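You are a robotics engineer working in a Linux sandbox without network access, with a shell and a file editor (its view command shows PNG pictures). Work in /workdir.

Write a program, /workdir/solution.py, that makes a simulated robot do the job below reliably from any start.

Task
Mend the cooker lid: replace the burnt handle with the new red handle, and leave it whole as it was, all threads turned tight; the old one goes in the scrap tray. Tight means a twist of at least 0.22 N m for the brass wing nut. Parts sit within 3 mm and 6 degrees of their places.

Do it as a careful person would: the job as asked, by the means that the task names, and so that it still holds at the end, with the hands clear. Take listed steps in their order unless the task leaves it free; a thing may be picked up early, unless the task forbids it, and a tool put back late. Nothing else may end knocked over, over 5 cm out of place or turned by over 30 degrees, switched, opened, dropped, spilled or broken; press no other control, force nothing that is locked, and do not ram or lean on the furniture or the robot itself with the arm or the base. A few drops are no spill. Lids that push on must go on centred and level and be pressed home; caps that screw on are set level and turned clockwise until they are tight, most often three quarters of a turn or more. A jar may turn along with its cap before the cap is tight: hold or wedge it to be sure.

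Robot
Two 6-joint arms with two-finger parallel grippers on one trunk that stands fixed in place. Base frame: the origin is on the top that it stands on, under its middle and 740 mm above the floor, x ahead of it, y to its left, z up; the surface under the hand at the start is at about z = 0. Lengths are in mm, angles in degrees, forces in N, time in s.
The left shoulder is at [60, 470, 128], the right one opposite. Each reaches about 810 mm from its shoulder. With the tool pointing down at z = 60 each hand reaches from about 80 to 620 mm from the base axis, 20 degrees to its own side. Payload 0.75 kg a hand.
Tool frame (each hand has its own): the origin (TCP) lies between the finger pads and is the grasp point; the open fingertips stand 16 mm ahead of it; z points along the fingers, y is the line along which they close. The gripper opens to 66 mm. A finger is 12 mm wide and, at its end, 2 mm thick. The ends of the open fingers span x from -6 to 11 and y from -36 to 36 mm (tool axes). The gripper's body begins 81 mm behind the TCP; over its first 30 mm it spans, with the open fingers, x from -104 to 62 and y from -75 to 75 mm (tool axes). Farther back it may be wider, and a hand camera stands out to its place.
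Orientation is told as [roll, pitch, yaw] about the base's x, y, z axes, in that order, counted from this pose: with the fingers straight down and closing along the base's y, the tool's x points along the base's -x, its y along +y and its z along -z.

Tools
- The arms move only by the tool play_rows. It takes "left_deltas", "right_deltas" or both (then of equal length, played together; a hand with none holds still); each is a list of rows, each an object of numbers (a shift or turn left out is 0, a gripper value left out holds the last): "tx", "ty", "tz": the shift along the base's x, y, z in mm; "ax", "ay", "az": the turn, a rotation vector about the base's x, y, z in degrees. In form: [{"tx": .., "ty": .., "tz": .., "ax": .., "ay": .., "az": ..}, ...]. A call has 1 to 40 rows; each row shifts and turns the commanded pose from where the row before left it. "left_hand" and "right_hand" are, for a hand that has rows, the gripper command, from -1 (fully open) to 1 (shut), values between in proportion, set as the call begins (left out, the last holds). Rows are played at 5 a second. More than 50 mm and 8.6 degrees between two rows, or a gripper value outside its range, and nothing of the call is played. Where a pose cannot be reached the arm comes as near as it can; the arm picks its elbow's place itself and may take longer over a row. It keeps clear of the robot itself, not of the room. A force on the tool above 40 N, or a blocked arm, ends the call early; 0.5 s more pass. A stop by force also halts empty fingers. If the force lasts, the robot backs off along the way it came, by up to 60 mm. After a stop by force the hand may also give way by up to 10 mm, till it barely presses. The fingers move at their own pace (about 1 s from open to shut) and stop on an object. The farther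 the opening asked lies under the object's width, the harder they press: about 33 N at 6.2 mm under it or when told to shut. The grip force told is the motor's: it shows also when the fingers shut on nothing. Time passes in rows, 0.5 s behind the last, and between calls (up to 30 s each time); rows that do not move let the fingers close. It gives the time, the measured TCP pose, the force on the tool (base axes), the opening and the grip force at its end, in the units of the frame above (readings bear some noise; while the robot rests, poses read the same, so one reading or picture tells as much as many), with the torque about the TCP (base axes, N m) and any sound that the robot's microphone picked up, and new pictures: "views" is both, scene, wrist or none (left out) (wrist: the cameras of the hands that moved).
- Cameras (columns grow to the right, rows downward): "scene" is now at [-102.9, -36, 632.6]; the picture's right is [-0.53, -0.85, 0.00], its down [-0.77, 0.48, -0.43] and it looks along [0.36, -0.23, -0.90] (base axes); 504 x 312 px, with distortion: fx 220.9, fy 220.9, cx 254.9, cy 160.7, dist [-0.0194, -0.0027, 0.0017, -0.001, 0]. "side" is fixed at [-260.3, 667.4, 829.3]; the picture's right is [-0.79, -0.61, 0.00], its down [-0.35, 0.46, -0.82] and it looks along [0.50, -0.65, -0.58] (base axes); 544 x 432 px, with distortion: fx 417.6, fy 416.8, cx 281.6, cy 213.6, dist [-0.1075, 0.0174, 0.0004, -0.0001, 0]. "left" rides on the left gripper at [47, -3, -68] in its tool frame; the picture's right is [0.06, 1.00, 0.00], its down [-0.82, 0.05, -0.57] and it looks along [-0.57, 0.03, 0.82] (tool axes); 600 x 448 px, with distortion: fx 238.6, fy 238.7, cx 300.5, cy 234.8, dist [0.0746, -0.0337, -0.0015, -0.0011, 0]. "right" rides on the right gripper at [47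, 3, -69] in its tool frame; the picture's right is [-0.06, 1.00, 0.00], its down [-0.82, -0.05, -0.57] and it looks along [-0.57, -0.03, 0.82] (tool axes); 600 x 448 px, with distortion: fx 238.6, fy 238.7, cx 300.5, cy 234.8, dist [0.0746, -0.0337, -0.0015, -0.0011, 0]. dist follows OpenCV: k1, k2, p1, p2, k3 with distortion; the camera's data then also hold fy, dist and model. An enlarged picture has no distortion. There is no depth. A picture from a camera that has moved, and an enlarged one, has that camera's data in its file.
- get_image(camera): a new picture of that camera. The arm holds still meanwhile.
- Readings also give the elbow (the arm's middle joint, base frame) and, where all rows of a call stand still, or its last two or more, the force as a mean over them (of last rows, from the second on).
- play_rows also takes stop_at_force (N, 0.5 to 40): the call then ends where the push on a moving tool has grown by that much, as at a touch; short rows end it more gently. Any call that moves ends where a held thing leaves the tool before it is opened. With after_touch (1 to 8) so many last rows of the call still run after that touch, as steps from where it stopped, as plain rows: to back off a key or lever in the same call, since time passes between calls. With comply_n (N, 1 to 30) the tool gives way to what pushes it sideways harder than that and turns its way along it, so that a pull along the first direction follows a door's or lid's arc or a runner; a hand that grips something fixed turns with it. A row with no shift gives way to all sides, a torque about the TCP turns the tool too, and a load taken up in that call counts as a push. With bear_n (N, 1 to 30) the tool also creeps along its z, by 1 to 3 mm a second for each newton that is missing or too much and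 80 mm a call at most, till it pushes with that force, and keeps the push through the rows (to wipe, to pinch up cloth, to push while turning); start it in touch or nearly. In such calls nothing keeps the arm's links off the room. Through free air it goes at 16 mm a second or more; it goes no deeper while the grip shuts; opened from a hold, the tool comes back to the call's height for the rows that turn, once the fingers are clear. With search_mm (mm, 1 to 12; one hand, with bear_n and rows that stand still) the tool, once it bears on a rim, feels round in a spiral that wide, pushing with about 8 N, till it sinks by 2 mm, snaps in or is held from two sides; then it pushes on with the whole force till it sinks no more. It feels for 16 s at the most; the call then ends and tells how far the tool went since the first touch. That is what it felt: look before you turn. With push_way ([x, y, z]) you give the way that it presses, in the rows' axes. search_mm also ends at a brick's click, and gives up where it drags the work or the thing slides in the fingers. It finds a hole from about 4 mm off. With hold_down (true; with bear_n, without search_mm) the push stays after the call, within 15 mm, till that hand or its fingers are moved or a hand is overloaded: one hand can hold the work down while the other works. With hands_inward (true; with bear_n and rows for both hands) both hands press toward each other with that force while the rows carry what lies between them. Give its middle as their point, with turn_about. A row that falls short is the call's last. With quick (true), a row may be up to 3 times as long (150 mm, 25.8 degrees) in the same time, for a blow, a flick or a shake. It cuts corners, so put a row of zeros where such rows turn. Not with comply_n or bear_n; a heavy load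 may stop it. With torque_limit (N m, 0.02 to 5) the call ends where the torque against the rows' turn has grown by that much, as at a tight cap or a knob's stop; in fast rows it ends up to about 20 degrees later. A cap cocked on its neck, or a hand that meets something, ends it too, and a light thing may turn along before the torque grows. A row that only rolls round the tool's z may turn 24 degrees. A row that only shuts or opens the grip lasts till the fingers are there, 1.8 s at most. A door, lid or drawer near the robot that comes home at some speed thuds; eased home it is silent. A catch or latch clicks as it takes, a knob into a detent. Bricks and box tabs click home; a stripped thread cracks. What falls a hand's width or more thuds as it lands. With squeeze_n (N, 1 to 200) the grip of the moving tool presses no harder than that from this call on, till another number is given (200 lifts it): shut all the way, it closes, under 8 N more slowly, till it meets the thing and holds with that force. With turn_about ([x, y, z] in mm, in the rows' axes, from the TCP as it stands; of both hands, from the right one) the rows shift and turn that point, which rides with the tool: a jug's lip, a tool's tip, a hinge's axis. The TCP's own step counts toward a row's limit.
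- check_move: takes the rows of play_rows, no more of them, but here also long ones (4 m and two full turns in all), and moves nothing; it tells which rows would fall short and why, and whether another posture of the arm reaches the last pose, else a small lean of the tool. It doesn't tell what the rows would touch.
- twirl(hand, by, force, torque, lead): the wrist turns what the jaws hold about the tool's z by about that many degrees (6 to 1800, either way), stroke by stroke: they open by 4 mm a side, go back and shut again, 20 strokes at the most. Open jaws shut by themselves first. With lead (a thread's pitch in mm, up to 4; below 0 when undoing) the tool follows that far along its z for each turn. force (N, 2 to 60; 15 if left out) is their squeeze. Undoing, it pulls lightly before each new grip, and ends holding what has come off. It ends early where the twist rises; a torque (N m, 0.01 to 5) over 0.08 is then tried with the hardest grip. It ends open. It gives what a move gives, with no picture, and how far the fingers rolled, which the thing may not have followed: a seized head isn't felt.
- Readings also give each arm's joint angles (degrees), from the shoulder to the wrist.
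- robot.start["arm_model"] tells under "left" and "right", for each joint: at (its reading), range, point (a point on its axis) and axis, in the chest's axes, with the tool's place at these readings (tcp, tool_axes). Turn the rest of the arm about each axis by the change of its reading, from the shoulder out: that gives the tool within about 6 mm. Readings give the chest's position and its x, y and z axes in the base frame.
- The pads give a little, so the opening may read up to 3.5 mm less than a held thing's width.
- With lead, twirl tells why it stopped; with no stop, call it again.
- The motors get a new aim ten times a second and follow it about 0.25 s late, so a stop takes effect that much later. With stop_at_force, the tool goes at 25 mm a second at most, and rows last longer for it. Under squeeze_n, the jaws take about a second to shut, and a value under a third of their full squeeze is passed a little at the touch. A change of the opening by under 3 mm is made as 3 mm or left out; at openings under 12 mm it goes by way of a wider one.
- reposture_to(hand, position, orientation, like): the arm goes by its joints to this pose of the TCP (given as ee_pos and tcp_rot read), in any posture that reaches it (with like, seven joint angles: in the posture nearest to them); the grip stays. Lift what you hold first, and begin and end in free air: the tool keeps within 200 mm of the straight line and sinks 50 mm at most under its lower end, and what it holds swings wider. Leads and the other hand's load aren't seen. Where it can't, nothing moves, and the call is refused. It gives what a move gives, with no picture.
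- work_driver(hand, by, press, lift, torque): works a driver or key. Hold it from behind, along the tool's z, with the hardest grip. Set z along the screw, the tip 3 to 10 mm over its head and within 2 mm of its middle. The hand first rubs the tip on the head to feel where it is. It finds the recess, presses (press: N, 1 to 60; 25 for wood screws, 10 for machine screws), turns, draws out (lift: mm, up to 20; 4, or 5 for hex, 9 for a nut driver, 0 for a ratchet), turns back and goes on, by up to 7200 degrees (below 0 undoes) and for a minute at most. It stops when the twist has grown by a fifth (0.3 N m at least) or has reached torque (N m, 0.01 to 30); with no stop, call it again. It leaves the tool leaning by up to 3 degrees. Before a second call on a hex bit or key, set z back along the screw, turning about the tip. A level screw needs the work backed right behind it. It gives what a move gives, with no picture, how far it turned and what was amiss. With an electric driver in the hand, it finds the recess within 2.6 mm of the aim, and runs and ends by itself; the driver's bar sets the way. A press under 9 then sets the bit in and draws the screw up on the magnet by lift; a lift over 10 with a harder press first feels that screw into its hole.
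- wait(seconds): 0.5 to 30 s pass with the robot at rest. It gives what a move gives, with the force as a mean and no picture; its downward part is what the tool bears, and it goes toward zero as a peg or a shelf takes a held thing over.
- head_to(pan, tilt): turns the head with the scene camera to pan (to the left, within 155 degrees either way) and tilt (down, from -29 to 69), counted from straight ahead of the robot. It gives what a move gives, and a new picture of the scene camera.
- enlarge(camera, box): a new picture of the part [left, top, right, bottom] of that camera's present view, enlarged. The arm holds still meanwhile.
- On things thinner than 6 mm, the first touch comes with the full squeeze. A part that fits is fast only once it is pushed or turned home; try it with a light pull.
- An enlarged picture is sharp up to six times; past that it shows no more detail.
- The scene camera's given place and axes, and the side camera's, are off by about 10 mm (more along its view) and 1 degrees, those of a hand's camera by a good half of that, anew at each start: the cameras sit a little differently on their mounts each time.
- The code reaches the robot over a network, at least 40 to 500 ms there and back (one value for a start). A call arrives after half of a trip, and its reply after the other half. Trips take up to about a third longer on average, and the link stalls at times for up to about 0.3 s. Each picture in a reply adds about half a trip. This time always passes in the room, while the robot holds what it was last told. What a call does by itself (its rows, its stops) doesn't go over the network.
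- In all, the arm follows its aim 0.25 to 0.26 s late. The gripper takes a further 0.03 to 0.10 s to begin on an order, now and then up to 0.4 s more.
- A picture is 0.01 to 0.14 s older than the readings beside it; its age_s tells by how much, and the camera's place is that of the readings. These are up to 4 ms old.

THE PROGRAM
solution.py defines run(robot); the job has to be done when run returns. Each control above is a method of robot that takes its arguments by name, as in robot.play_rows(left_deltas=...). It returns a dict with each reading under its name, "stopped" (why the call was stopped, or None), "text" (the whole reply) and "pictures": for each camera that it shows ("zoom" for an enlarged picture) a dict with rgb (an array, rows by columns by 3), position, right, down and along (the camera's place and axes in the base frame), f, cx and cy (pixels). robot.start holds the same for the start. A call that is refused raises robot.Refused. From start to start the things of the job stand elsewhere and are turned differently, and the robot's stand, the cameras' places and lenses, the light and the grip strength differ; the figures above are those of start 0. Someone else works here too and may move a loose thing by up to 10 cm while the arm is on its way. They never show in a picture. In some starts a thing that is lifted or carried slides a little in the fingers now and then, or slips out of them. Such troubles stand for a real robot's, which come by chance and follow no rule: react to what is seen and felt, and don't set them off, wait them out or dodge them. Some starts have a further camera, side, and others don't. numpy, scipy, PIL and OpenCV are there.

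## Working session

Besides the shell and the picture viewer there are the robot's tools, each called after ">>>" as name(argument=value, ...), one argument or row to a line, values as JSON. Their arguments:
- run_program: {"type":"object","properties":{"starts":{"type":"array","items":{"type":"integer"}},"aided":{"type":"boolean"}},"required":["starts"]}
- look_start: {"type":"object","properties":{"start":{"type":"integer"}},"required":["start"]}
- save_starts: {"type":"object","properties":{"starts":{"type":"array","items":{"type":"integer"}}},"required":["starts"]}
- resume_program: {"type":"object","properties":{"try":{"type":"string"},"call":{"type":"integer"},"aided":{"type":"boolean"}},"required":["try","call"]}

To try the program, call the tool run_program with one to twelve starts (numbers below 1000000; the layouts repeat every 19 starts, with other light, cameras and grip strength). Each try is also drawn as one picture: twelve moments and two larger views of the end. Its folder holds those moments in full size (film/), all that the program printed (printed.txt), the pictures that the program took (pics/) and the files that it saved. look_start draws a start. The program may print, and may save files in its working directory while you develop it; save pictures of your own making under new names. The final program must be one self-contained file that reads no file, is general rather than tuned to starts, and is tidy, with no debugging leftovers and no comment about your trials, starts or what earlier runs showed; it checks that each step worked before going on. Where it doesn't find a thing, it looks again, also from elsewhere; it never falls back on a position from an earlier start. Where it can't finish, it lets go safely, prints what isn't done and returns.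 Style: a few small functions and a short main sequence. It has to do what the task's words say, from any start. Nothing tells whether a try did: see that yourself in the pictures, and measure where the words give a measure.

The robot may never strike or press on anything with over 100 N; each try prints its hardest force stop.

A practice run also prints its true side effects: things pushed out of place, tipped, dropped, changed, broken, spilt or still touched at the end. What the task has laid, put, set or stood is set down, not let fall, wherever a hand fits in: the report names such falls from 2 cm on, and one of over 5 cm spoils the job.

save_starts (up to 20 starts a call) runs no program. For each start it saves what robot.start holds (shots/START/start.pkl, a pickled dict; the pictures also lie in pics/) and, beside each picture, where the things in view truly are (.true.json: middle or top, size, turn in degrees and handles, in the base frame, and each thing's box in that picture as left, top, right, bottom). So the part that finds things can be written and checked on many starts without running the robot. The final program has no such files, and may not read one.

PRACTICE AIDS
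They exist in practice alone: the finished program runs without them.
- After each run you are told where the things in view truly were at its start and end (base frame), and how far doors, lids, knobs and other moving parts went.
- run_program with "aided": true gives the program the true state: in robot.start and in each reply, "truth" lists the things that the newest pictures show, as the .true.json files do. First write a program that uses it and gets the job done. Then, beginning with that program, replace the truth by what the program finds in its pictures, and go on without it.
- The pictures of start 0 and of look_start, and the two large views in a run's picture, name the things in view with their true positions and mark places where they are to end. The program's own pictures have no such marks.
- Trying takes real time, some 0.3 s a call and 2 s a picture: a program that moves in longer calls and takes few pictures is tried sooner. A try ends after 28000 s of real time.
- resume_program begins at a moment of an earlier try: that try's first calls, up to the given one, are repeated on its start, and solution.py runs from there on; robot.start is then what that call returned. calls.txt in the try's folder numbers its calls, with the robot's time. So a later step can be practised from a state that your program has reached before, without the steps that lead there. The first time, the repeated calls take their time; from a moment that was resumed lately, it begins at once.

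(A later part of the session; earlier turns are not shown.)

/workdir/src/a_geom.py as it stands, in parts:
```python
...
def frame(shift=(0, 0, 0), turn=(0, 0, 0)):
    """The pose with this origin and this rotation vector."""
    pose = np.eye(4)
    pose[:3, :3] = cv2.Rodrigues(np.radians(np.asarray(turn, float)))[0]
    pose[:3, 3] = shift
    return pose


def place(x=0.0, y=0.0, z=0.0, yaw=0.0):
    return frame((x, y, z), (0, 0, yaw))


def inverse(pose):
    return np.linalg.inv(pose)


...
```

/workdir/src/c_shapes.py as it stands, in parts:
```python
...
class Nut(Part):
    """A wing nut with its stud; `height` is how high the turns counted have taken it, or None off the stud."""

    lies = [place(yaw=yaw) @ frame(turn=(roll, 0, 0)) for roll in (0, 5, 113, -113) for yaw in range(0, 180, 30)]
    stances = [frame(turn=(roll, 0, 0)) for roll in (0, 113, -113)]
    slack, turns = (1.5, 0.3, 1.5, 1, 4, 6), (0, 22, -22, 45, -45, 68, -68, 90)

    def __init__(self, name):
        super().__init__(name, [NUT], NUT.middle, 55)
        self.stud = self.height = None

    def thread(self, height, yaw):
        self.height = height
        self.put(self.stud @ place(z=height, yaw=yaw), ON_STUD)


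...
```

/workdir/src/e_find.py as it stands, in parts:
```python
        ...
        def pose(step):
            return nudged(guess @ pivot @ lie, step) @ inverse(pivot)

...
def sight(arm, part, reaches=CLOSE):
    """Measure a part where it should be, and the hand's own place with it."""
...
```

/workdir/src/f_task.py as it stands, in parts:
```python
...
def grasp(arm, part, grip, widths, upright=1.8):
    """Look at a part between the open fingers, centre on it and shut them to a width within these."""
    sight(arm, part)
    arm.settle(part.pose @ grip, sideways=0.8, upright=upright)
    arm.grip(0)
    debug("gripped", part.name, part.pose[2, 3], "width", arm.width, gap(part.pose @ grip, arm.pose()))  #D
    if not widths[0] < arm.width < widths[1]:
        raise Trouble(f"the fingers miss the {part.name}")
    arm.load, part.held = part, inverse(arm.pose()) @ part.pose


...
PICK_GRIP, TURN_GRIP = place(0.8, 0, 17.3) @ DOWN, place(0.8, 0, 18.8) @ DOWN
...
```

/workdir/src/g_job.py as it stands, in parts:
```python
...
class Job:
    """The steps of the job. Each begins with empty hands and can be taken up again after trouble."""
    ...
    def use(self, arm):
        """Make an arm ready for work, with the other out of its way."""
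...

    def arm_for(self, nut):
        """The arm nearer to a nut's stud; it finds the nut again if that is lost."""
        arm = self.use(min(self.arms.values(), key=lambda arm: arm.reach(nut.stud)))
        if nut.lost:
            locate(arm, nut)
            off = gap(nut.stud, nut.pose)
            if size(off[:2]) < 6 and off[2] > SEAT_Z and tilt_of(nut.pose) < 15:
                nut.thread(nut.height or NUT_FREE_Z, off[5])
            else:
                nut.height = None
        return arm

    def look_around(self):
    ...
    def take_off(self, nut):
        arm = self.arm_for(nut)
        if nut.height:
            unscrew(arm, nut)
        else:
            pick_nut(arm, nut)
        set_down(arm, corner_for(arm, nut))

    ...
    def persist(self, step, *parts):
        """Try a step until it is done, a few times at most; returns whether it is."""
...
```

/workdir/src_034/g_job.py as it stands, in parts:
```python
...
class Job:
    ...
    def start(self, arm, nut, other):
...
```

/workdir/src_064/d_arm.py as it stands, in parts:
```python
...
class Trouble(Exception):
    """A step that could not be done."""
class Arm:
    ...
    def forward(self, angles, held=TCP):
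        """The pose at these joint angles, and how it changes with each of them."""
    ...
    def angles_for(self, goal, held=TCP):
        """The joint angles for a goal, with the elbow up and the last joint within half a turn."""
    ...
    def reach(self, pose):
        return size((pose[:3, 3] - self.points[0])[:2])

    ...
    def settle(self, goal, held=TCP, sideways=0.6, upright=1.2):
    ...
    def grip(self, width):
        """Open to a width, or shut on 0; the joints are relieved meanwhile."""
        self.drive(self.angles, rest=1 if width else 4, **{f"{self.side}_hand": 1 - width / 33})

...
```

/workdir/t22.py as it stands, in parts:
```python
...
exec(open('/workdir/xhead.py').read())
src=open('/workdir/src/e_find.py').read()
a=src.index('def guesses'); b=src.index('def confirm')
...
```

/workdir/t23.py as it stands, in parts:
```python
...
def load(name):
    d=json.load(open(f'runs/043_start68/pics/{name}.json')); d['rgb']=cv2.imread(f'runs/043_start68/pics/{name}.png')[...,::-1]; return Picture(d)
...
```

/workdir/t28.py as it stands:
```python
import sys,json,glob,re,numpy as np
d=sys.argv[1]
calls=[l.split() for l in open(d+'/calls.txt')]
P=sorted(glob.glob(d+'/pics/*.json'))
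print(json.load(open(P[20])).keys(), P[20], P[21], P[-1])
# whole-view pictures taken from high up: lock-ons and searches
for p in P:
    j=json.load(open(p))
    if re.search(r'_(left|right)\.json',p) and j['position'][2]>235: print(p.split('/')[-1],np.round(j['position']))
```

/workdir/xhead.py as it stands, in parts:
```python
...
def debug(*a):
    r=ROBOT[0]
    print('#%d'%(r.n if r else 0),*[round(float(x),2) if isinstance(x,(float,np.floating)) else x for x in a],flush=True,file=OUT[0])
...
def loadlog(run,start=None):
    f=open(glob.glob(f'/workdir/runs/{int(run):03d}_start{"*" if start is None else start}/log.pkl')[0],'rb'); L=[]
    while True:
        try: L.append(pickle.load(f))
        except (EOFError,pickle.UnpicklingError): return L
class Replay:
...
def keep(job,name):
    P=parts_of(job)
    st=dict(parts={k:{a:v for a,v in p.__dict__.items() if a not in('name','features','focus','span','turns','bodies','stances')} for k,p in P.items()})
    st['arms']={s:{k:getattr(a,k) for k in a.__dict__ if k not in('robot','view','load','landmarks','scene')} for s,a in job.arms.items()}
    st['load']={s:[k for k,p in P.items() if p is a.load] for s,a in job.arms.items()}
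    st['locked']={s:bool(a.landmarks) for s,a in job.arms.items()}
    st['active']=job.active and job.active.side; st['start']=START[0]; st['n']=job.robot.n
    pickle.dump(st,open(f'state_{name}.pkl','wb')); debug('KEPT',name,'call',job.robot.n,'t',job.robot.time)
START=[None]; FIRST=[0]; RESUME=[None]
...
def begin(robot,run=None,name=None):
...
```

View /workdir/pics/m.png

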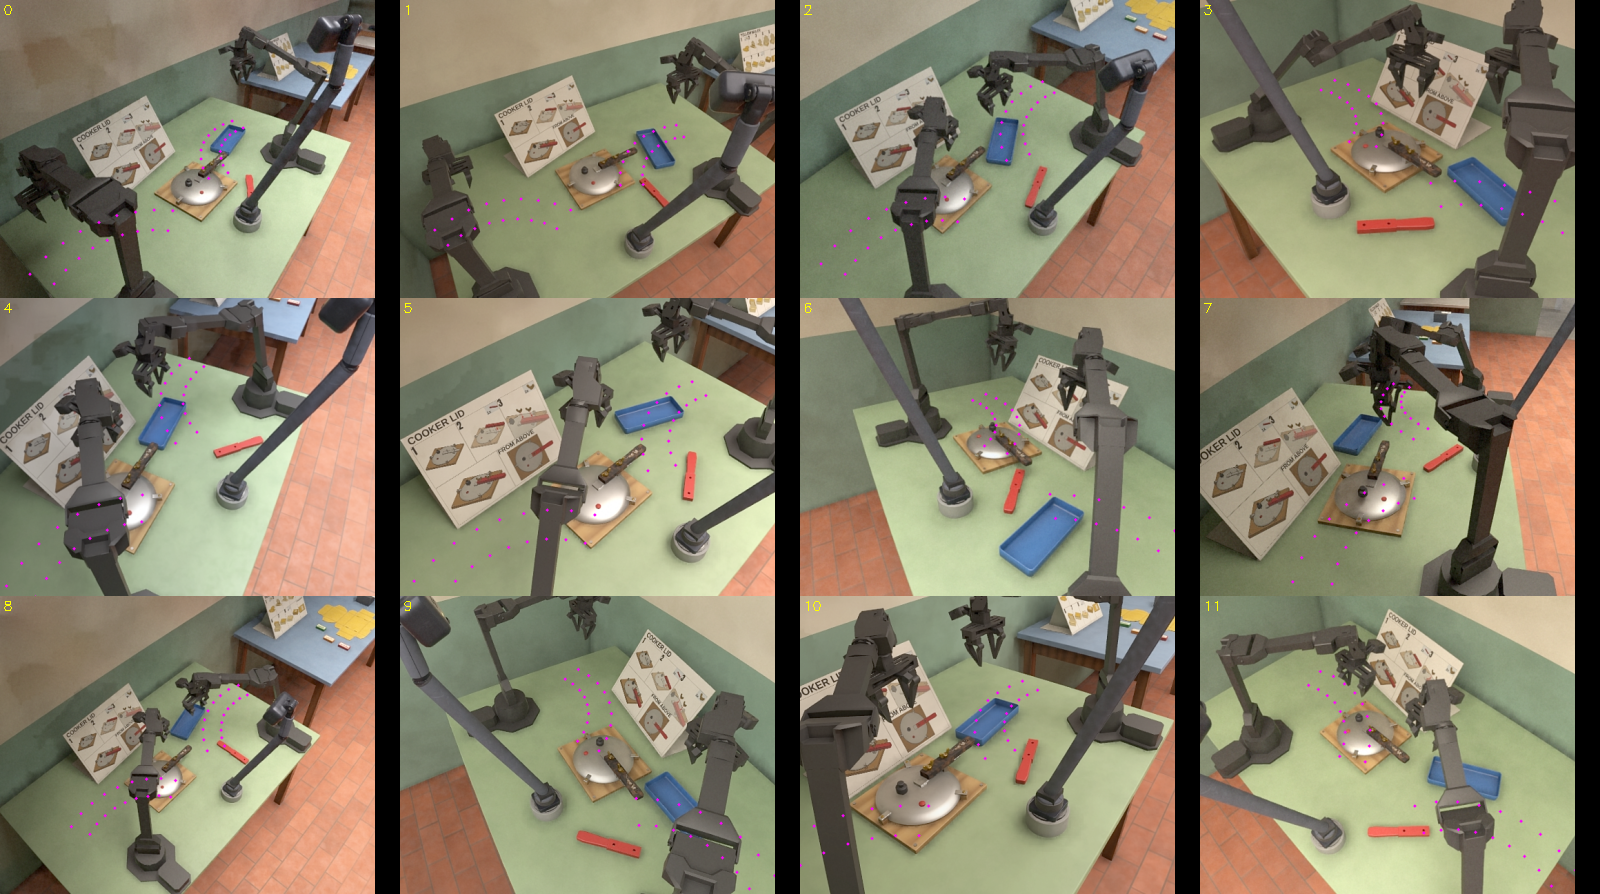

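```bash
cd /workdir; cat src/d_arm.py | grep -n '#D'; cat devlog.py; cat > solution.py <<'E'
exec(open('/workdir/xhead.py').read())
ATTEMPTS=6
def run(robot):
    job=begin(robot); robot=job.robot
    job.persist(job.look_around); keep(job,'1')
    print(job.persist(job.take_off,job.scene.nuts[0]))
E
```

```text
69:            debug("stopped", self.stopped)  #D
145:        if size(miss) > 1: debug("REACH", miss)  #D
175:            debug("sank", went, self.push)  #D
190:        debug("settled", _, gap(self.pose(held), goal))  #D
254:        debug("calibrated", self.side, step, hits.tolist())  #D
import pickle, numpy as np, time
class Logged:
    def __init__(s,robot):
        s._r=robot; s.Refused=robot.Refused; s.start=robot.start; s.n=0; s.time=0; s.tag=None
        s.f=open('log.pkl','wb'); s.put('start',{},robot.start)
    def put(s,name,kw,r):
        pickle.dump(dict(n=s.n,name=name,kw=kw,tag=s.tag,r=r),s.f); s.f.flush()
    def __getattr__(s,name):
        def call(**kw):
            r=getattr(s._r,name)(**kw); s.n+=1; s.time=r.get('time',s.time); s.put(name,kw,r); return r
        return call
```

>>> run_program(
  starts=[92,73,72],
  aided=true,
)

```text
start 92: the program ran to its end; ended at 370 s after 233 calls; force stops 0; side effects: none; picture: runs/069_start92/film.png
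truly, at the start (base frame, mm): red handle middle [143.0, -164.0, 8.0], turned 110.0 degrees; brass wing nut middle [350.0, 25.0, 76.0], turned -90.0 degrees; brass wing nut middle [350.0, -35.0, 76.0], turned -90.0 degrees; burnt handle middle [350.0, -52.0, 58.0], turned -90.0 degrees; scrap top [293.0, -283.0, 4.0], turned -84.0 degrees; scrap tray middle [293.0, -283.0, 15.0], turned -84.0 degrees; leaflet middle [624.0, 30.0, 133.0], turned -96.0 degrees
truly, at the end (base frame, mm): red handle middle [143.0, -164.0, 8.0], turned 110.0 degrees; brass wing nut middle [270.0, -45.0, 24.0], turned -34.0 degrees; brass wing nut middle [350.0, -35.0, 76.0], turned -90.0 degrees; burnt handle middle [350.0, -52.0, 58.0], turned -90.0 degrees; scrap top [293.0, -283.0, 4.0], turned -84.0 degrees; scrap tray middle [293.0, -283.0, 15.0], turned -84.0 degrees; leaflet middle [624.0, 30.0, 133.0], turned -96.0 degrees
True

start 73: the program ran to its end; ended at 309 s after 207 calls; force stops 0; side effects: none; picture: runs/069_start73/film.png
truly, at the start (base frame, mm): red handle middle [143.0, -164.0, 8.0], turned 110.0 degrees; brass wing nut middle [350.0, 25.0, 76.0], turned -90.0 degrees; brass wing nut middle [350.0, -35.0, 76.0], turned -90.0 degrees; burnt handle middle [350.0, -52.0, 58.0], turned -90.0 degrees; scrap top [293.0, -283.0, 4.0], turned -84.0 degrees; leaflet middle [624.0, 30.0, 133.0], turned -96.0 degrees; scrap tray middle [293.0, -283.0, 15.0], turned -84.0 degrees
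truly, at the end (base frame, mm): red handle middle [143.0, -164.0, 8.0], turned 110.0 degrees; brass wing nut middle [271.0, 186.0, 24.0], turned 34.0 degrees; brass wing nut middle [350.0, -35.0, 76.0], turned -90.0 degrees; burnt handle middle [350.0, -52.0, 58.0], turned -90.0 degrees; scrap top [293.0, -283.0, 4.0], turned -84.0 degrees; scrap tray middle [293.0, -283.0, 15.0], turned -84.0 degrees; leaflet middle [624.0, 30.0, 133.0], turned -96.0 degrees
True

start 72: the program ran to its end; ended at 360 s after 200 calls; force stops 0; side effects: none; picture: runs/069_start72/film.png
truly, at the start (base frame, mm): red handle middle [109.0, -238.0, 8.0], turned -101.0 degrees; brass wing nut middle [350.0, -25.0, 76.0], turned -90.0 degrees; brass wing nut middle [350.0, -85.0, 76.0], turned -90.0 degrees; burnt handle middle [350.0, -102.0, 58.0], turned -90.0 degrees; scrap top [335.0, -297.0, 4.0], turned 96.0 degrees; scrap tray middle [335.0, -297.0, 15.0], turned 96.0 degrees; leaflet middle [636.0, 135.0, 133.0], turned -87.0 degrees
truly, at the end (base frame, mm): red handle middle [109.0, -238.0, 8.0], turned -101.0 degrees; brass wing nut middle [271.0, -96.0, 24.0], turned 146.0 degrees; brass wing nut middle [350.0, -85.0, 76.0], turned -90.0 degrees; burnt handle middle [350.0, -102.0, 58.0], turned -90.0 degrees; scrap top [335.0, -297.0, 4.0], turned 96.0 degrees; scrap tray middle [335.0, -297.0, 15.0], turned 96.0 degrees; leaflet middle [636.0, 135.0, 133.0], turned -87.0 degrees
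True
```

```bash
cd /workdir; for s in 92 73 72; do echo == $s; grep -E 'calibr|lock on|gripped|settled|stroke|TROUBLE|stopped' runs/069_start$s/dbg.txt | cut -c1-150 | head -62; done; ls runs/064_start92/pics | wc -l; python3 t28.py runs/064_start92 | head -20
```

```text
== 92
#18 calibrated right [ 1.51  2.45 -8.6   0.62 -0.77  0.06] [[78, 117], [78, 117], [58, 87], [71, 89]]
#24 lock on hand moved [ 3.38 14.03 -5.43 -3.22 -0.01  1.2 ] 18 (0, 0) [[40, 78], [0, 18], [0, 14], [0, 14], [0, 0], [0, 14]]
#24 lock on hand moved [ -0.23 -30.16  -7.79  -3.81  -1.13   1.32] 18 (0, -22) [[76, 86], [18, 18], [8, 14], [6, 14], [0, 0], [14, 14]]
#46 settled 0 [ 0.1  -0.62 -0.27 -0.16 -0.11  0.14]
#52 settled 2 [-0.44  0.16  1.3   0.6  -0.41  0.01]
#53 gripped inner wing nut 66.92 width 12.8 [ 0.12 -0.28 -2.64 -0.61  0.71 -0.08]
#55 stroke 149.3 -50.0 height 66.55 twist -0.07 width 12.1
#64 settled 2 [-0.23 -0.   -1.42  0.7  -0.7  -0.18]
#65 gripped inner wing nut 67.44 width 12.8 [ 0.32  0.11  2.68 -0.6   0.81  0.17]
#66 stroke 151.88 -49.35 height 67.05 twist -0.04 width 12.8
#73 settled 1 [ 0.14 -0.62  0.16  0.84 -0.97 -0.04]
#74 gripped inner wing nut 68.17 width 12.8 [ 0.26  0.64  2.12 -0.68  0.81 -0.08]
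#75 stroke 132.0 -49.32 height 67.55 twist -0.06 width 12.8
#82 settled 1 [-0.27  0.36  1.36  1.23 -0.86  0.34]
#83 gripped inner wing nut 68.61 width 12.8 [ 0.26  0.26  2.59 -0.98  0.75 -0.28]
#84 stroke 131.47 -49.89 height 68.05 twist -0.03 width 12.8
#95 settled 5 [ 0.28 -0.43  1.51  1.3  -0.94 -0.26]
#96 gripped inner wing nut 69.06 width 12.8 [ 0.12  0.65  0.99 -1.22  0.75  0.22]
#97 stroke 129.28 -49.56 height 68.55 twist -0.08 width 12.8
#105 settled 2 [-0.13  0.46  0.53  1.56 -0.77 -0.19]
#106 gripped inner wing nut 69.65 width 12.8 [ 0.22 -0.07 -1.79 -1.38  0.84  0.22]
#107 stroke 131.91 -49.6 height 69.05 twist -0.05 width 12.8
#119 settled 5 [ 0.06 -0.71  1.57 -0.01 -0.22 -0.17]
#120 gripped inner wing nut 70.13 width 12.8 [-0.26  0.49 -2.58 -0.05  0.4   0.08]
#121 stroke 132.75 -49.3 height 69.55 twist -0.07 width 12.8
#130 settled 3 [ 0.44  0.34 -1.12  0.43 -0.38 -0.14]
#131 gripped inner wing nut 70.3 width 12.8 [ 0.23  0.27  0.24 -0.11  0.39  0.16]
#132 stroke 131.32 -49.43 height 70.05 twist -0.03 width 12.8
#139 settled 1 [ 0.04 -0.73 -0.41  0.22 -0.18  0.1 ]
#140 gripped inner wing nut 71.12 width 12.8 [-0.02  0.03 -2.15 -0.31  0.14 -0.16]
#141 stroke 131.51 -49.81 height 70.55 twist -0.06 width 12.8
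#151 settled 4 [ 0.31  0.13  0.58  0.57 -0.43 -0.08]
#152 gripped inner wing nut 71.59 width 12.8 [ 0.17  0.17 -1.98 -0.57  0.44  0.18]
#153 stroke 130.76 -49.41 height 71.05 twist -0.04 width 12.8
#168 settled 7 [-0.12 -0.28 -2.45  0.5   0.06  0.07]
#169 gripped inner wing nut 72.16 width 12.8 [ 0.03 -0.22  2.95 -0.5  -0.06 -0.06]
#170 stroke 131.89 -49.56 height 71.55 twist -0.09 width 12.8
#181 settled 5 [-0.67  0.35 -0.62  0.46  0.25  0.51]
#182 gripped inner wing nut 72.42 width 12.8 [-0.65  1.03  4.1  -0.09 -0.09 -0.23]
#183 stroke 130.7 -49.84 height 72.05 twist -0.01 width 12.5
#194 settled 5 [ 0.01  0.48 -0.37  0.23  0.17 -0.16]
#195 gripped inner wing nut 73.15 width 12.5 [ 0.2  -0.77  3.48 -0.2  -0.26  0.22]
#196 stroke 134.5 -159.46 height 72.86 twist -0.08 width 2.6
#206 settled 1 [ 0.4   0.44 -0.89  0.21  0.06  0.01]
#207 gripped inner wing nut 72.87 width 12.8 [-0.31 -0.04  2.38 -0.15 -0.14 -0.03]
#208 stroke 20.44 -159.37 height 73.36 twist -0.01 width 12.8
== 73
#18 calibrated left [-5.02  1.21  4.69  0.02  0.24 -0.35] [[78, 117], [78, 117], [59, 61], [62, 71]]
#24 lock on hand moved [-17.91   8.78   1.51  -0.96   0.21  -3.61] 18 (0, 0) [[66, 71], [18, 18], [0, 0], [14, 14], [14, 14], [13, 14]]
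#45 settled 0 [-0.04  0.37  0.75  0.06 -0.02  0.5 ]
#50 settled 1 [-0.3   0.33 -0.93 -0.15 -0.08 -0.08]
#51 gripped inner wing nut 66.9 width 12.7 [-0.2  -0.72  1.23  0.14  0.08 -0.12]
#52 stroke 29.12 -49.5 height 66.22 twist -0.03 width 12.0
#60 settled 2 [-0.24  0.49  1.45 -0.57 -0.44  0.44]
#61 gripped inner wing nut 66.98 width 12.7 [ 0.14 -0.38 -1.25  0.49  0.5  -0.34]
#62 stroke 155.25 -49.75 height 66.72 twist -0.05 width 12.7
#77 settled 7 [-0.53  1.3  -0.93 -0.24 -0.62  0.21]
#78 gripped inner wing nut 67.75 width 12.7 [ 2.23 -0.4   2.3   0.3   0.31 -0.1 ]
#79 stroke 130.56 -49.58 height 67.22 twist -0.03 width 12.7
#86 settled 1 [-0.66 -0.22  1.79 -0.8  -0.46 -0.03]
#87 gripped inner wing nut 68.27 width 12.7 [ 0.47  0.12 -1.88  0.71  0.57 -0.37]
#88 stroke 132.21 -49.58 height 67.72 twist -0.07 width 12.7
#95 settled 1 [-0.47  0.03 -1.46 -0.74 -0.49 -0.17]
#96 gripped inner wing nut 68.77 width 12.7 [-0.03 -0.03  1.58  0.67  0.7   0.07]
#97 stroke 130.39 -49.43 height 68.22 twist -0.03 width 12.7
#111 settled 7 [ 0.17 -0.37  0.24 -0.92 -0.93 -0.11]
#112 gripped inner wing nut 69.38 width 12.7 [-0.07 -0.13 -0.23  0.71  0.86  0.12]
#113 stroke 131.25 -49.56 height 68.72 twist -0.04 width 12.7
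#120 settled 1 [-0.63 -0.01 -1.33 -0.84 -0.81  0.28]
#121 gripped inner wing nut 69.85 width 12.7 [ 0.53 -0.09  1.35  0.76  0.93 -0.18]
#122 stroke 133.65 -49.5 height 69.22 twist -0.05 width 12.7
#131 settled 3 [ 0.4  -0.36  1.69 -0.12 -0.1  -0.02]
#132 gripped inner wing nut 70.31 width 12.7 [-0.3   0.36 -1.59  0.1  -0.01 -0.08]
#133 stroke 130.66 -49.33 height 69.72 twist -0.04 width 12.7
#141 settled 2 [ 0.47 -0.02 -0.75 -0.16 -0.08 -0.15]
#142 gripped inner wing nut 71.02 width 12.7 [-1.67  0.44  0.04  0.16  0.08  0.06]
#143 stroke 130.59 -49.52 height 70.22 twist -0.08 width 12.7
#151 settled 2 [ 0.15 -0.35  0.22 -0.66 -0.67  0.02]
#152 gripped inner wing nut 71.5 width 12.7 [ 0.74 -0.34  2.19  0.03  0.46  0.09]
#153 stroke 130.49 -49.37 height 70.72 twist -0.05 width 12.6
#160 settled 1 [-0.13  0.53 -0.08 -0.47 -0.68  0.33]
#161 gripped inner wing nut 72.13 width 12.7 [-0.07 -0.03  0.88  0.68  0.74 -0.33]
#162 stroke 131.7 -49.48 height 71.22 twist -0.07 width 12.7
#169 settled 1 [-0.15 -0.6   0.92 -0.96 -0.65  0.09]
#170 gripped inner wing nut 72.58 width 12.7 [ 0.15 -0.1  -0.92  0.85  0.57 -0.08]
#171 stroke 130.89 -49.26 height 71.72 twist -0.04 width 12.7
#178 settled 1 [-0.61 -0.46 -1.21 -0.79 -0.59 -0.03]
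#179 gripped inner wing nut 73.03 width 12.7 [ 0.31  0.37  1.32  0.71  0.69 -0.28]
#180 stroke 131.6 -159.86 height 72.52 twist -0.01 width 12.7
== 72
#18 calibrated right [ 7.7   6.17 -1.73 -0.33 -0.43 -0.19] [[78, 117], [78, 117], [61, 70], [76, 109]]
#24 lock on hand moved [-2.97  5.04 -0.3   0.22 -0.29 -2.63] 18 (0, 0) [[66, 79], [18, 18], [9, 14], [1, 14], [0, 0], [14, 14]]
#45 settled 0 [-0.77 -0.53 -2.72 -0.41  0.3   0.51]
#50 settled 1 [-0.34 -0.52  0.55  0.2  -0.39  0.11]
#51 gripped inner wing nut 66.86 width 12.8 [ 0.14  0.62 -0.35 -0.19  0.39 -0.31]
#53 stroke 143.74 -49.97 height 66.54 twist -0.08 width 12.0
#63 settled 3 [ 0.36  0.04 -0.83  0.45 -0.65 -0.16]
#64 gripped inner wing nut 67.39 width 12.8 [-0.06 -0.15  0.81 -0.44  0.75  0.06]
#65 stroke 152.68 -49.52 height 67.03 twist -0.02 width 12.8
#74 settled 3 [ 0.3   0.17 -0.82  0.46 -0.81  0.08]
#75 gripped inner wing nut 68.04 width 12.6 [ 0.4  -0.16  1.65 -0.29  0.54 -0.07]
#76 stroke 131.88 -49.61 height 67.53 twist -0.06 width 12.6
#85 settled 3 [-0.33 -0.61  0.36  1.   -0.67 -0.02]
#86 gripped inner wing nut 68.48 width 12.8 [ 0.03  0.81 -0.27 -0.9   0.7   0.02]
#87 stroke 131.19 -49.1 height 68.03 twist -0.04 width 12.8
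#95 settled 2 [ 0.    0.09  0.56  1.22 -0.79 -0.04]
#96 gripped inner wing nut 69.02 width 12.6 [ 0.3   0.4   2.22 -1.03  0.84  0.03]
#97 stroke 131.35 -49.45 height 68.53 twist -0.04 width 12.6
#104 settled 1 [ 0.27 -0.54 -0.09  1.35 -0.87  0.39]
#105 gripped inner wing nut 69.56 width 12.8 [ 0.13  0.24 -0.1  -1.45  0.84 -0.4 ]
#106 stroke 131.47 -49.33 height 69.03 twist -0.06 width 12.8
#113 settled 1 [-0.53 -0.1  -1.18  1.68 -0.64  0.28]
#114 gripped inner wing nut 69.97 width 12.6 [ 0.23  0.21  1.79 -1.77  0.61 -0.29]
#115 stroke 131.18 -49.59 height 69.54 twist -0.07 width 12.6
#123 settled 2 [ 0.3  -0.73 -0.99  0.17  0.16  0.23]
#124 gripped inner wing nut 70.47 width 12.8 [-0.42  1.22  0.76  0.22 -0.05 -0.21]
#125 stroke 130.52 -49.57 height 70.04 twist -0.04 width 12.8
#133 settled 2 [-0.06 -0.01  0.99  0.23 -0.27  0.36]
#134 gripped inner wing nut 71.05 width 12.8 [-0.04  0.52 -0.58 -0.2   0.18 -0.26]
#135 stroke 130.98 -49.73 height 70.54 twist -0.04 width 12.8
#142 settled 1 [-0.11 -0.26  1.2   0.26 -0.3   0.46]
#143 gripped inner wing nut 71.58 width 12.8 [-0.2   0.45 -1.42 -0.19  0.42 -0.45]
#144 stroke 130.88 -49.56 height 71.04 twist -0.04 width 12.8
#150 settled 0 [-0.21 -0.07 -0.33  0.26 -0.23 -0.46]
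#151 gripped inner wing nut 72.05 width 12.8 [ 0.01 -0.12  0.44 -0.34  0.2   0.05]
#152 stroke 129.98 -49.79 height 71.53 twist -0.03 width 12.8
#159 settled 1 [ 0.04 -0.58  0.34  0.23 -0.26  0.02]
#160 gripped inner wing nut 72.53 width 12.8 [-0.14  0.37 -0.55 -0.26  0.36 -0.02]
#161 stroke 130.25 -49.79 height 72.03 twist -0.03 width 12.8
#172 settled 5 [ 0.14 -0.01  1.67  1.2  -0.18  0.28]
#173 gripped inner wing nut 73.22 width 12.8 [-0.05  0.41 -2.76 -0.96  0.05  0.04]
#174 stroke 130.61 -159.95 height 72.84 twist -0.05 width 12.6
510
dict_keys(['position', 'right', 'down', 'along', 'f', 'cx', 'cy', 'age_s']) runs/064_start92/pics/057_zoom.json runs/064_start92/pics/070_right.json runs/064_start92/pics/995_zoom.json
000_left.json [244.  16. 312.]
000_right.json [ 295. -238.  312.]
027_right.json [ 237. -142.  236.]
179_right.json [ 239. -113.  237.]
266_right.json [ 238. -114.  238.]
313_right.json [ 237. -115.  238.]
412_right.json [ 236. -116.  239.]
486_right.json [ 237. -115.  239.]
492_right.json [ 281. -522.  267.]
735_right.json [ 234. -309.  267.]
738_right.json [ 234. -309.  267.]
792_right.json [ 123. -216.  264.]
```

```bash
cd /workdir; cat > t32.py <<'E'
exec(open('/workdir/xhead.py').read())
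# replay a run and print aims and joints: t32.py RUN START first last
L=loadlog(sys.argv[1],sys.argv[2]); a,b=int(sys.argv[3]),int(sys.argv[4])
OUT[0]=open('/dev/null','w')
R=Replay(L); job=Job(R); plain=Arm.note; last={}
import inspect
def note(s,reply,may_stop=False):
    plain(s,reply,may_stop)
    if hasattr(s,'aim') and a<=R.n<=b:
        who=[f.function for f in inspect.stack()[1:6] if f.function in('ease','grip','sink','spin','anchor','move','shoot')]
        print(R.n,'%-6s'%who[-1] if who else '','z %.1f'%s.forward(s.angles)[0][2,3],'dq',(s.angles-last.get('q',s.angles))[:5],'aim-q',(s.aim-s.angles)[:5],'way',np.ravel(s.way)[:5].astype(int),'push %.1f'%s.push,'w %.1f'%s.width)
    last['q']=s.angles
    if R.n>b: sys.exit()
Arm.note=note
job.look_around(); job.take_off(job.scene.nuts[0])
E
python3 t32.py 69 92 154 196
```

```text
154 grip   z 87.4 dq [ 0.02 -0.15  1.24 -0.   -0.93] aim-q [ 0.   -1.91 -1.39  0.14  0.68] way [0 0 0 0 0] push -2.7 w 45.8
155 sink   z 97.5 dq [ 0.   -0.36 -1.23 -0.02  1.1 ] aim-q [-0.   -3.26  0.28  0.16 -0.55] way [ 0 -1  0  0  0] push 0.2 w 45.8
156 anchor z 98.5 dq [ 0.   -0.04 -0.12  0.08  0.09] aim-q [-0.   -1.62 -0.43 -0.08  0.06] way [0] push -1.0 w 45.8
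157 spin   z 98.7 dq [-0.01 -0.2   0.34 -0.06 -0.36] aim-q [ 0.   -1.42 -0.78 -0.01  0.42] way [0] push -2.5 w 45.8
158 shoot  z 98.9 dq [ 0.01  0.03 -0.09 -0.01  0.05] aim-q [-0.   -1.45 -0.69 -0.    0.37] way [0] push -2.0 w 45.8
161 ease   z 91.2 dq [-0.04  0.61  0.29 -0.07  0.21] aim-q [ 0.03 -0.25 -0.98 -0.01  0.38] way [ 0  1  0 -1  1] push -1.4 w 45.8
162 ease   z 98.5 dq [ 0.09 -0.16 -1.07 -0.07  0.11] aim-q [-0.05 -3.05  0.12  0.28 -0.31] way [ 0 -1  0  1 -1] push 1.6 w 45.8
163 ease   z 91.1 dq [0.01 0.51 0.41 0.01 0.14] aim-q [-0.07 -0.45 -0.56  0.14  0.18] way [ 0  1  0 -1  1] push -1.7 w 45.8
164 ease   z 97.9 dq [ 0.   -0.73  0.1  -0.03 -0.32] aim-q [-0.07 -2.7  -0.67  0.09  0.18] way [ 0 -1  0 -1 -1] push -0.2 w 45.8
165 ease   z 89.9 dq [-0.01  0.42  0.71  0.02 -0.04] aim-q [-0.06 -0.07 -1.38  0.01  0.62] way [ 0  1  0 -1  1] push -1.3 w 45.8
166 ease   z 97.9 dq [ 0.01 -0.62 -0.33 -0.1  -0.07] aim-q [-0.07 -2.53 -0.62  0.04  0.08] way [ 0 -1  0 -1 -1] push 1.2 w 45.8
167 ease   z 89.3 dq [-0.02  0.82  0.07  0.1  -0.18] aim-q [-0.05 -0.37 -0.69 -0.03  0.22] way [ 0  1  0  0 -1] push -1.4 w 45.8
168 ease   z 96.6 dq [ 0.02 -0.54 -0.37 -0.11  0.33] aim-q [-0.08 -2.98 -0.33 -0.01  0.21] way [ 0 -1  0 -1  1] push -1.1 w 45.8
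169 grip   z 97.1 dq [-0.02 -0.2   0.29  0.   -0.09] aim-q [-0.06 -1.44 -0.62  0.03  0.17] way [0 0 0 0 0] push 0.0 w 12.8
170 spin   z 97.8 dq [ 0.02  0.4  -0.89  0.15  0.51] aim-q [-0.08 -1.84  0.27 -0.12 -0.34] way [0 0 0 0 0] push 4.7 w 12.8
171 grip   z 97.7 dq [-0.01  0.02 -0.03 -0.2  -0.07] aim-q [-0.07 -1.87 -0.12  0.08 -0.18] way [0 0 0 0 0] push 2.3 w 45.8
172 anchor z 97.7 dq [ 0.  0. -0.  0.  0.] aim-q [-0.   -1.66 -0.55 -0.    0.15] way [0] push 0.7 w 45.8
173 spin   z 106.2 dq [-0.01 -0.25 -1.13 -0.01  0.76] aim-q [ 0.01 -1.41  0.58  0.01 -0.61] way [0] push -2.3 w 45.8
174 shoot  z 106.6 dq [-0.02 -0.06  0.04  0.07 -0.05] aim-q [ 0.03 -1.35  0.54 -0.06 -0.56] way [0] push -2.0 w 45.8
177 move   z 90.7 dq [-0.04 -0.34  3.68  0.17 -2.51] aim-q [-0.18 -3.12  0.29  0.14 -0.52] way [-1 -1  1  1 -1] push 0.4 w 45.8
178 ease   z 96.1 dq [-0.01 -0.32 -0.41 -0.06  0.05] aim-q [-0.05 -3.16  0.26  0.04 -0.45] way [ 0 -1  0 -1 -1] push 0.3 w 45.8
179 ease   z 98.9 dq [ 0.01 -0.18 -0.2  -0.03  0.5 ] aim-q [-0.05 -1.64  0.05  0.1  -0.35] way [0 0 0 0 1] push -1.7 w 45.8
180 ease   z 90.9 dq [-0.02  0.67  0.24  0.13 -0.46] aim-q [-0.03 -0.53 -0.39 -0.03 -0.01] way [ 0  1  0  0 -1] push -1.2 w 45.8
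181 ease   z 94.9 dq [ 0.01 -0.15 -0.49 -0.32  0.57] aim-q [-0.04 -3.39  0.1   0.18 -0.17] way [ 0 -1  0 -1  1] push -2.2 w 45.8
182 grip   z 98.5 dq [ 0.07 -0.03 -0.62  0.31  0.39] aim-q [-0.12 -2.03  0.47 -0.1  -0.64] way [0 0 0 0 0] push -0.2 w 12.8
183 spin   z 104.1 dq [-0.06 -0.8   0.46 -0.11 -0.43] aim-q [-0.05 -1.23  0.    0.01 -0.22] way [0 0 0 0 0] push -1.7 w 12.5
184 grip   z 104.5 dq [-0.01 -0.02 -0.02  0.03 -0.08] aim-q [-0.04 -1.23 -0.13 -0.01 -0.14] way [0 0 0 0 0] push 0.9 w 45.5
185 anchor z 106.4 dq [-0.   -0.1  -0.17  0.08  0.21] aim-q [ 0.   -1.56 -0.38 -0.08 -0.06] way [0] push -1.2 w 45.5
186 spin   z 106.4 dq [ 0.   -0.12  0.23 -0.09 -0.21] aim-q [-0.   -1.44 -0.61  0.01  0.16] way [0] push -2.2 w 45.5
187 shoot  z 106.7 dq [-0.    0.06 -0.18 -0.01  0.11] aim-q [ 0.   -1.5  -0.43  0.02  0.05] way [0] push -0.9 w 45.5
190 ease   z 91.2 dq [ 0.02  1.48  0.09 -0.06  0.27] aim-q [-0.02 -0.52 -0.52  0.18  0.13] way [0 1 0 1 1] push -2.4 w 45.5
191 ease   z 97.2 dq [ 0.   -0.45 -0.26 -0.05 -0.18] aim-q [-0.02 -3.14 -0.26  0.3  -0.05] way [ 0 -1  0  1 -1] push -1.6 w 45.5
192 ease   z 92.8 dq [-0.04  0.06  0.72  0.22 -0.12] aim-q [ 0.02 -0.34 -0.98  0.19  0.58] way [0 1 0 1 1] push 0.2 w 45.5
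193 ease   z 101.1 dq [ 0.04 -0.85  0.06  0.27 -0.23] aim-q [-0.02 -2.41 -1.01 -0.12  0.38] way [ 0 -1  0  0 -1] push -0.3 w 45.5
194 ease   z 95.7 dq [-0.01  0.43  0.18 -0.41 -0.02] aim-q [-0.01  0.21 -1.13 -0.14  0.52] way [ 0  1  0 -1  0] push 0.9 w 45.5
195 grip   z 98.8 dq [-0.01 -0.08 -0.45 -0.06  0.46] aim-q [ 0.   -1.18 -0.5  -0.04  0.06] way [0 0 0 0 0] push 0.2 w 12.5
196 spin   z 100.9 dq [ 0.2  -0.24  0.06 -0.33 -0.23] aim-q [-0.2  -0.93 -0.57  0.3   0.29] way [0 0 0 0 0] push -0.4 w 2.6
```

```bash
cd /workdir; cat > t33.py <<'E'
exec(open('/workdir/xhead.py').read())
L=loadlog(sys.argv[1],sys.argv[2]); a,b=int(sys.argv[3]),int(sys.argv[4]); side=sys.argv[5]
for e in L[a:b+1]:
    r=e['r']
    if e['name'] in('get_image','enlarge'): continue
    rows=e['kw'].get(side+'_deltas',[])
    tot=np.array([[row.get(k,0) for k in('tx','ty','tz','ax','ay','az')] for row in rows]).sum(0) if rows else ''
    print(e['n'],e['name'][:6],len(rows),tot,r[side+'_ee_pos'],r[side+'_tcp_rot'],r[side+'_joint angles'], e['kw'].get('position',''))
E
python3 t33.py 69 92 160 196 right | cut -c1-220; python3 - <<'E'
import pickle
print(pickle.load(open('/workdir/shots/92/start.pkl','rb'))['arm_model']['right'])
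E
```

```text
161 play_r 2 [ -0.49  -1.31 -18.25  -1.8    1.1   -1.42] [344.8, 30.1, 91.2] [-1.2, 3.8, -72.9] [59.1, 50.8, 0.0, 35.6, 3.6, 91.9, 132.1] 
162 play_r 2 [ 0.72  2.68 29.91  3.14 -1.68  0.69] [345.8, 33.0, 98.5] [-0.3, 4.5, -72.5] [59.2, 50.6, 0.0, 34.5, 3.6, 92.0, 131.8] 
163 play_r 2 [ -0.77  -2.11 -30.1   -3.05   1.7   -0.18] [344.6, 31.3, 91.1] [-1.1, 3.8, -72.4] [59.2, 51.1, 0.0, 35.0, 3.6, 92.1, 131.6] 
164 play_r 2 [ 1.2   1.43 30.03  2.77 -1.72 -0.38] [345.3, 32.3, 97.9] [-0.4, 4.4, -72.7] [59.2, 50.3, 0.0, 35.2, 3.6, 91.7, 132.0] 
165 play_r 2 [ -0.94  -1.97 -30.84  -2.98   1.66   0.59] [344.1, 30.3, 89.9] [-1.2, 3.7, -72.3] [59.2, 50.9, 0.0, 35.6, 3.6, 91.9, 131.6] 
166 play_r 2 [ 1.06  1.37 28.96  2.76 -1.66 -0.73] [345.1, 31.6, 97.9] [-0.4, 4.3, -72.6] [59.2, 50.3, 0.0, 35.3, 3.5, 91.8, 131.9] 
167 play_r 2 [ -0.47  -0.55 -30.16  -2.51   1.5    0.46] [344.9, 31.6, 89.3] [-1.0, 3.9, -72.6] [59.2, 51.2, 0.0, 35.3, 3.6, 91.7, 131.9] 
168 play_r 2 [ 0.15 -0.39 31.69  2.38 -1.52 -0.18] [345.2, 31.8, 96.6] [-0.5, 4.2, -72.6] [59.2, 50.5, 0.0, 35.1, 3.5, 91.9, 131.9] 
169 play_r 5 [  0.02   0.3  -13.42  -1.02   0.66  -0.  ] [345.1, 31.3, 97.1] [-0.5, 4.2, -72.6] [59.1, 50.3, 0.0, 35.5, 3.5, 91.8, 131.9] 
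170 play_r 24 [ -0.     0.22   0.02   2.54 -17.54 181.02] [344.9, 32.5, 97.8] [0.5, -4.4, 108.9] [59.2, 50.8, 0.0, 34.4, 3.7, 92.3, -49.6] 
171 play_r 2 [ 0.47  0.79  2.29  0.29 -0.17 -0.02] [345.7, 32.4, 97.7] [0.3, -4.3, 109.1] [59.2, 50.8, 0.0, 34.4, 3.5, 92.3, -49.8] 
172 repost 0  [345.7, 32.4, 97.7] [0.3, -4.3, 109.1] [59.2, 50.7, 0.0, 34.5, 3.5, 92.3, -49.8] [346.56483664151426, 33.84715282797072, 117.40383336307826]
173 play_r 24 [   0.     -0.22   -0.02   -1.96   17.85 -179.18] [346.3, 32.8, 106.2] [0.2, 4.6, -70.7] [59.2, 50.5, 0.0, 33.4, 3.4, 93.0, 130.1] 
174 wait 0  [346.3, 32.9, 106.6] [0.2, 4.7, -70.8] [59.2, 50.5, 0.0, 33.2, 3.5, 93.1, 130.2] 
177 play_r 2 [ 0.59 -1.45  3.27  1.18 -0.22 -0.71] [344.9, 31.0, 90.7] [-0.6, 4.3, -71.6] [59.1, 50.0, 0.0, 37.1, 3.7, 90.4, 130.8] 
178 play_r 2 [-0.19  1.14  6.1   0.51 -0.59  0.86] [345.8, 32.0, 96.1] [0.0, 4.7, -71.0] [59.1, 49.7, 0.0, 36.8, 3.6, 90.5, 130.2] 
179 play_r 2 [ -0.65  -0.86 -11.46  -1.3    0.88  -0.56] [345.3, 31.1, 98.9] [-0.1, 4.6, -71.3] [59.1, 49.5, 0.0, 36.5, 3.6, 91.0, 130.5] 
180 play_r 2 [  0.16   0.28 -16.95  -1.26   0.72   0.51] [345.3, 31.6, 90.9] [-0.5, 4.4, -70.9] [59.1, 50.3, 0.0, 36.7, 3.7, 90.6, 130.0] 
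181 play_r 2 [ 0.01 -0.75 30.27  2.17 -1.36 -0.72] [346.0, 30.8, 94.9] [-0.3, 4.2, -71.7] [59.1, 50.2, 0.0, 36.0, 3.4, 91.3, 130.9] 
182 play_r 5 [  0.32   0.81 -12.07  -0.84   0.53   0.2 ] [344.7, 32.2, 98.5] [-0.3, 4.6, -71.4] [59.2, 50.2, 0.0, 35.5, 3.7, 91.6, 130.7] 
183 play_r 24 [ -0.     0.22   0.02   1.71 -19.37 179.65] [345.8, 32.3, 104.1] [-0.4, -5.1, 109.1] [59.1, 49.2, 0.0, 36.3, 3.6, 91.0, -49.9] 
184 play_r 2 [ 0.23  0.39  1.13  0.16 -0.09  0.  ] [346.0, 32.6, 104.5] [-0.5, -5.2, 109.3] [59.1, 49.2, 0.0, 36.1, 3.6, 91.1, -50.0] 
185 repost 0  [345.7, 32.6, 106.4] [-0.5, -5.3, 109.3] [59.1, 49.2, 0.0, 35.8, 3.7, 91.2, -50.0] [346.7656267259001, 33.87803723327039, 124.24922434407361]
186 play_r 24 [   0.01   -0.22   -0.03   -0.56   21.28 -178.55] [346.0, 32.3, 106.4] [0.7, 5.2, -70.0] [59.1, 49.1, 0.0, 35.9, 3.6, 91.1, 129.3] 
187 wait 0  [346.1, 32.4, 106.7] [0.7, 5.2, -70.1] [59.1, 49.1, 0.0, 35.9, 3.6, 91.2, 129.4] 
190 play_r 2 [ -1.29  -1.44 -24.94  -2.45   2.07  -5.49] [345.1, 30.7, 91.2] [-1.1, 3.9, -76.0] [59.1, 50.6, 0.0, 36.0, 3.6, 91.4, 135.1] 
191 play_r 2 [ 0.79  1.8  31.15  2.99 -1.79  0.82] [346.1, 32.1, 97.2] [-0.4, 4.5, -75.6] [59.1, 50.2, 0.0, 35.5, 3.6, 91.3, 134.8] 
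192 play_r 2 [ -1.55  -1.85 -28.97  -2.84   1.81   0.12] [344.8, 30.7, 92.8] [-1.0, 4.2, -75.3] [59.1, 50.2, 0.0, 36.4, 3.7, 91.1, 134.5] 
193 play_r 2 [ 1.17  1.65 29.42  2.82 -1.67 -0.7 ] [344.2, 32.3, 101.1] [-0.5, 5.1, -75.7] [59.1, 49.4, 0.0, 36.3, 4.0, 91.0, 134.9] 
194 play_r 2 [  0.63  -1.84 -31.33  -2.98   1.24   0.54] [345.2, 30.9, 95.7] [-0.6, 4.4, -75.4] [59.1, 49.8, 0.0, 36.7, 3.6, 90.9, 134.5] 
195 play_r 5 [-0.11  0.08 13.8   1.12 -0.61 -0.2 ] [345.4, 30.6, 98.8] [-0.5, 4.4, -75.3] [59.1, 49.8, 0.0, 36.1, 3.5, 91.4, 134.5] 
196 play_r 39 [ -0.1    0.07   0.01   3.86 -28.44 293.09] [344.9, 31.7, 100.9] [-4.1, 1.8, -141.2] [59.3, 49.5, 0.0, 36.2, 3.2, 91.1, -159.4] 
{'at': [39.11, 1.25, 0.0, 85.29, 0.09, 94.02, 39.0], 'range': [[-175.0, 175.0], [-104.0, 70.0], [0.0, 0.0], [2.0, 178.0], [-175.0, 175.0], [-105.0, 126.0], [-175.0, 175.0]], 'point': [[60.0, -470.0, -48.0], [60.0, -470.0, 0.0], [60.0, -470.0, 0.0], [111.3, -428.3, 298.7], [266.2, -302.4, 310.7], [343.6, -239.4, 316.8], [342.7, -239.9, 212.0]], 'axis': [[0.0, 0.0, 1.0], [-0.6309, 0.7759, 0.0], [0.0, 0.0, 0.0], [-0.6309, 0.7759, 0.0], [0.7745, 0.6297, 0.0604], [-0.6309, 0.7758, 0.0015], [-0.0085, -0.0049, -1.0]], 'slides': [False, False, False, False, False, False, False], 'tcp': [342.0, -240.4, 117.0], 'tool_axes': [[-1.0, -0.0013, 0.0077], [-0.0013, 1.0, -0.0049], [-0.0077, -0.0049, -1.0]]}
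```

```bash
cd /workdir; python3 - <<'E'
def sub(f,a,b,n=1):
    s=open(f).read(); assert s.count(a)==n,(f,a,s.count(a)); open(f,'w').write(s.replace(a,b))
c='src/c_shapes.py'; e='src/e_find.py'; t='src/f_task.py'; g='src/g_job.py'
sub(t,'''    sight(arm, part)
    arm.settle(part.pose @ grip, sideways=0.8, upright=upright)
    arm.grip(0)
    debug("gripped", part.name, part.pose[2, 3], "width", arm.width, gap(part.pose @ grip, arm.pose()))  #D
    if not widths[0] < arm.width < widths[1]:
        raise Trouble(f"the fingers miss the {part.name}")
    arm.load, part.held = part, inverse(arm.pose()) @ part.pose
''','''    opening = arm.width
    for _ in range(3):
        sight(arm, part)
        arm.settle(part.pose @ grip, sideways=0.8, upright=upright)
        arm.grip(0)
        debug("gripped", part.name, part.pose[2, 3], "width", arm.width, gap(part.pose @ grip, arm.pose()))  #D
        if widths[0] < arm.width < widths[1]:
            arm.load, part.held = part, inverse(arm.pose()) @ part.pose
            return
        arm.grip(opening)
    raise Trouble(f"the fingers miss the {part.name}")
''')
sub(g,'''    def arm_for(self, nut):
        """The arm nearer to a nut's stud; it finds the nut again if that is lost."""
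        arm = self.use(min(self.arms.values(), key=lambda arm: arm.reach(nut.stud)))
''','''    def least_stretched(self, goal):
        return max(self.arms.values(), key=lambda arm: arm.angles_for(goal)[2])

    def arm_for(self, nut):
        """The arm for a nut, chosen for good once a hand has seen the lid; it finds the nut again if that is lost."""
        if not nut.side:
            self.use(self.least_stretched(nut.pose @ TURN_GRIP))
            nut.side = self.least_stretched(nut.pose @ TURN_GRIP).side
        arm = self.use(self.arms[nut.side])
''')
sub(c,'self.stud = self.height = None','self.stud = self.height = self.side = None')
sub(c,'''    """A wing nut with its stud; `height` is how high the turns counted have taken it, or None off the stud."""
''','''    """A wing nut with its stud and the side of the arm that works it.

    `height` is how high the turns counted have taken it, or None off the stud.
    """
''')
E
cat > t34.py <<'E'
exec(open('/workdir/xhead.py').read())
import json
for s in range(19):
    st=pickle.load(open(f'shots/{s}/start.pkl','rb'))
    class R: start=st
    job=Job(R); th=json.load(open(f'shots/{s}/pics/000_scene.true.json'))['things']
    nuts=[t['centre'] for t in th if 'nut' in t['name']]
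    print(s,[(n[:2],[(int(a.reach(frame(n))),int(a.angles_for(place(n[0],n[1],66)@TURN_GRIP)[2])) for a in job.arms.values()]) for n in nuts])
E
python3 t34.py
```

```text
0 [([250.0, -75.0], [(438, 90), (577, 29)]), ([250.0, -135.0], [(385, 104), (634, 16)])]
1 [([350.0, -75.0], [(490, 74), (617, 17)]), ([350.0, -135.0], [(443, 89), (670, 15)])]
2 [([350.0, 75.0], [(617, 17), (490, 74)]), ([350.0, 15.0], [(565, 40), (539, 54)])]
3 [([250.0, 25.0], [(529, 59), (484, 76)]), ([250.0, -35.0], [(474, 80), (539, 54)])]
4 [([300.0, 125.0], [(641, 16), (420, 95)]), ([300.0, 65.0], [(586, 11), (470, 81)])]
5 [([300.0, 25.0], [(549, 49), (505, 69)]), ([300.0, -35.0], [(496, 72), (559, 44)])]
6 [([250.0, 175.0], [(672, 15), (350, 112)]), ([250.0, 115.0], [(615, 17), (402, 100)])]
7 [([350.0, 175.0], [(707, 14), (413, 97)]), ([350.0, 115.0], [(652, 15), (458, 84)])]
8 [([300.0, 125.0], [(641, 16), (420, 95)]), ([300.0, 65.0], [(586, 11), (470, 81)])]
9 [([250.0, 25.0], [(530, 59), (483, 76)]), ([250.0, -35.0], [(474, 79), (539, 55)])]
10 [([300.0, 75.0], [(595, 16), (462, 83)]), ([300.0, 15.0], [(541, 54), (514, 65)])]
11 [([350.0, 175.0], [(707, 14), (413, 97)]), ([350.0, 115.0], [(652, 15), (458, 84)])]
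12 [([350.0, -25.0], [(531, 58), (573, 32)]), ([350.0, -85.0], [(482, 77), (626, 16)])]
13 [([300.0, 75.0], [(595, 16), (462, 83)]), ([300.0, 15.0], [(541, 54), (514, 65)])]
14 [([350.0, 75.0], [(617, 17), (490, 74)]), ([350.0, 15.0], [(565, 40), (539, 54)])]
15 [([350.0, -25.0], [(531, 58), (573, 32)]), ([350.0, -85.0], [(482, 77), (626, 16)])]
16 [([350.0, 25.0], [(573, 32), (531, 58)]), ([350.0, -35.0], [(522, 62), (582, 21)])]
17 [([300.0, 75.0], [(595, 16), (462, 83)]), ([300.0, 15.0], [(541, 54), (514, 65)])]
18 [([350.0, 175.0], [(707, 14), (413, 97)]), ([350.0, 115.0], [(652, 15), (458, 84)])]
```

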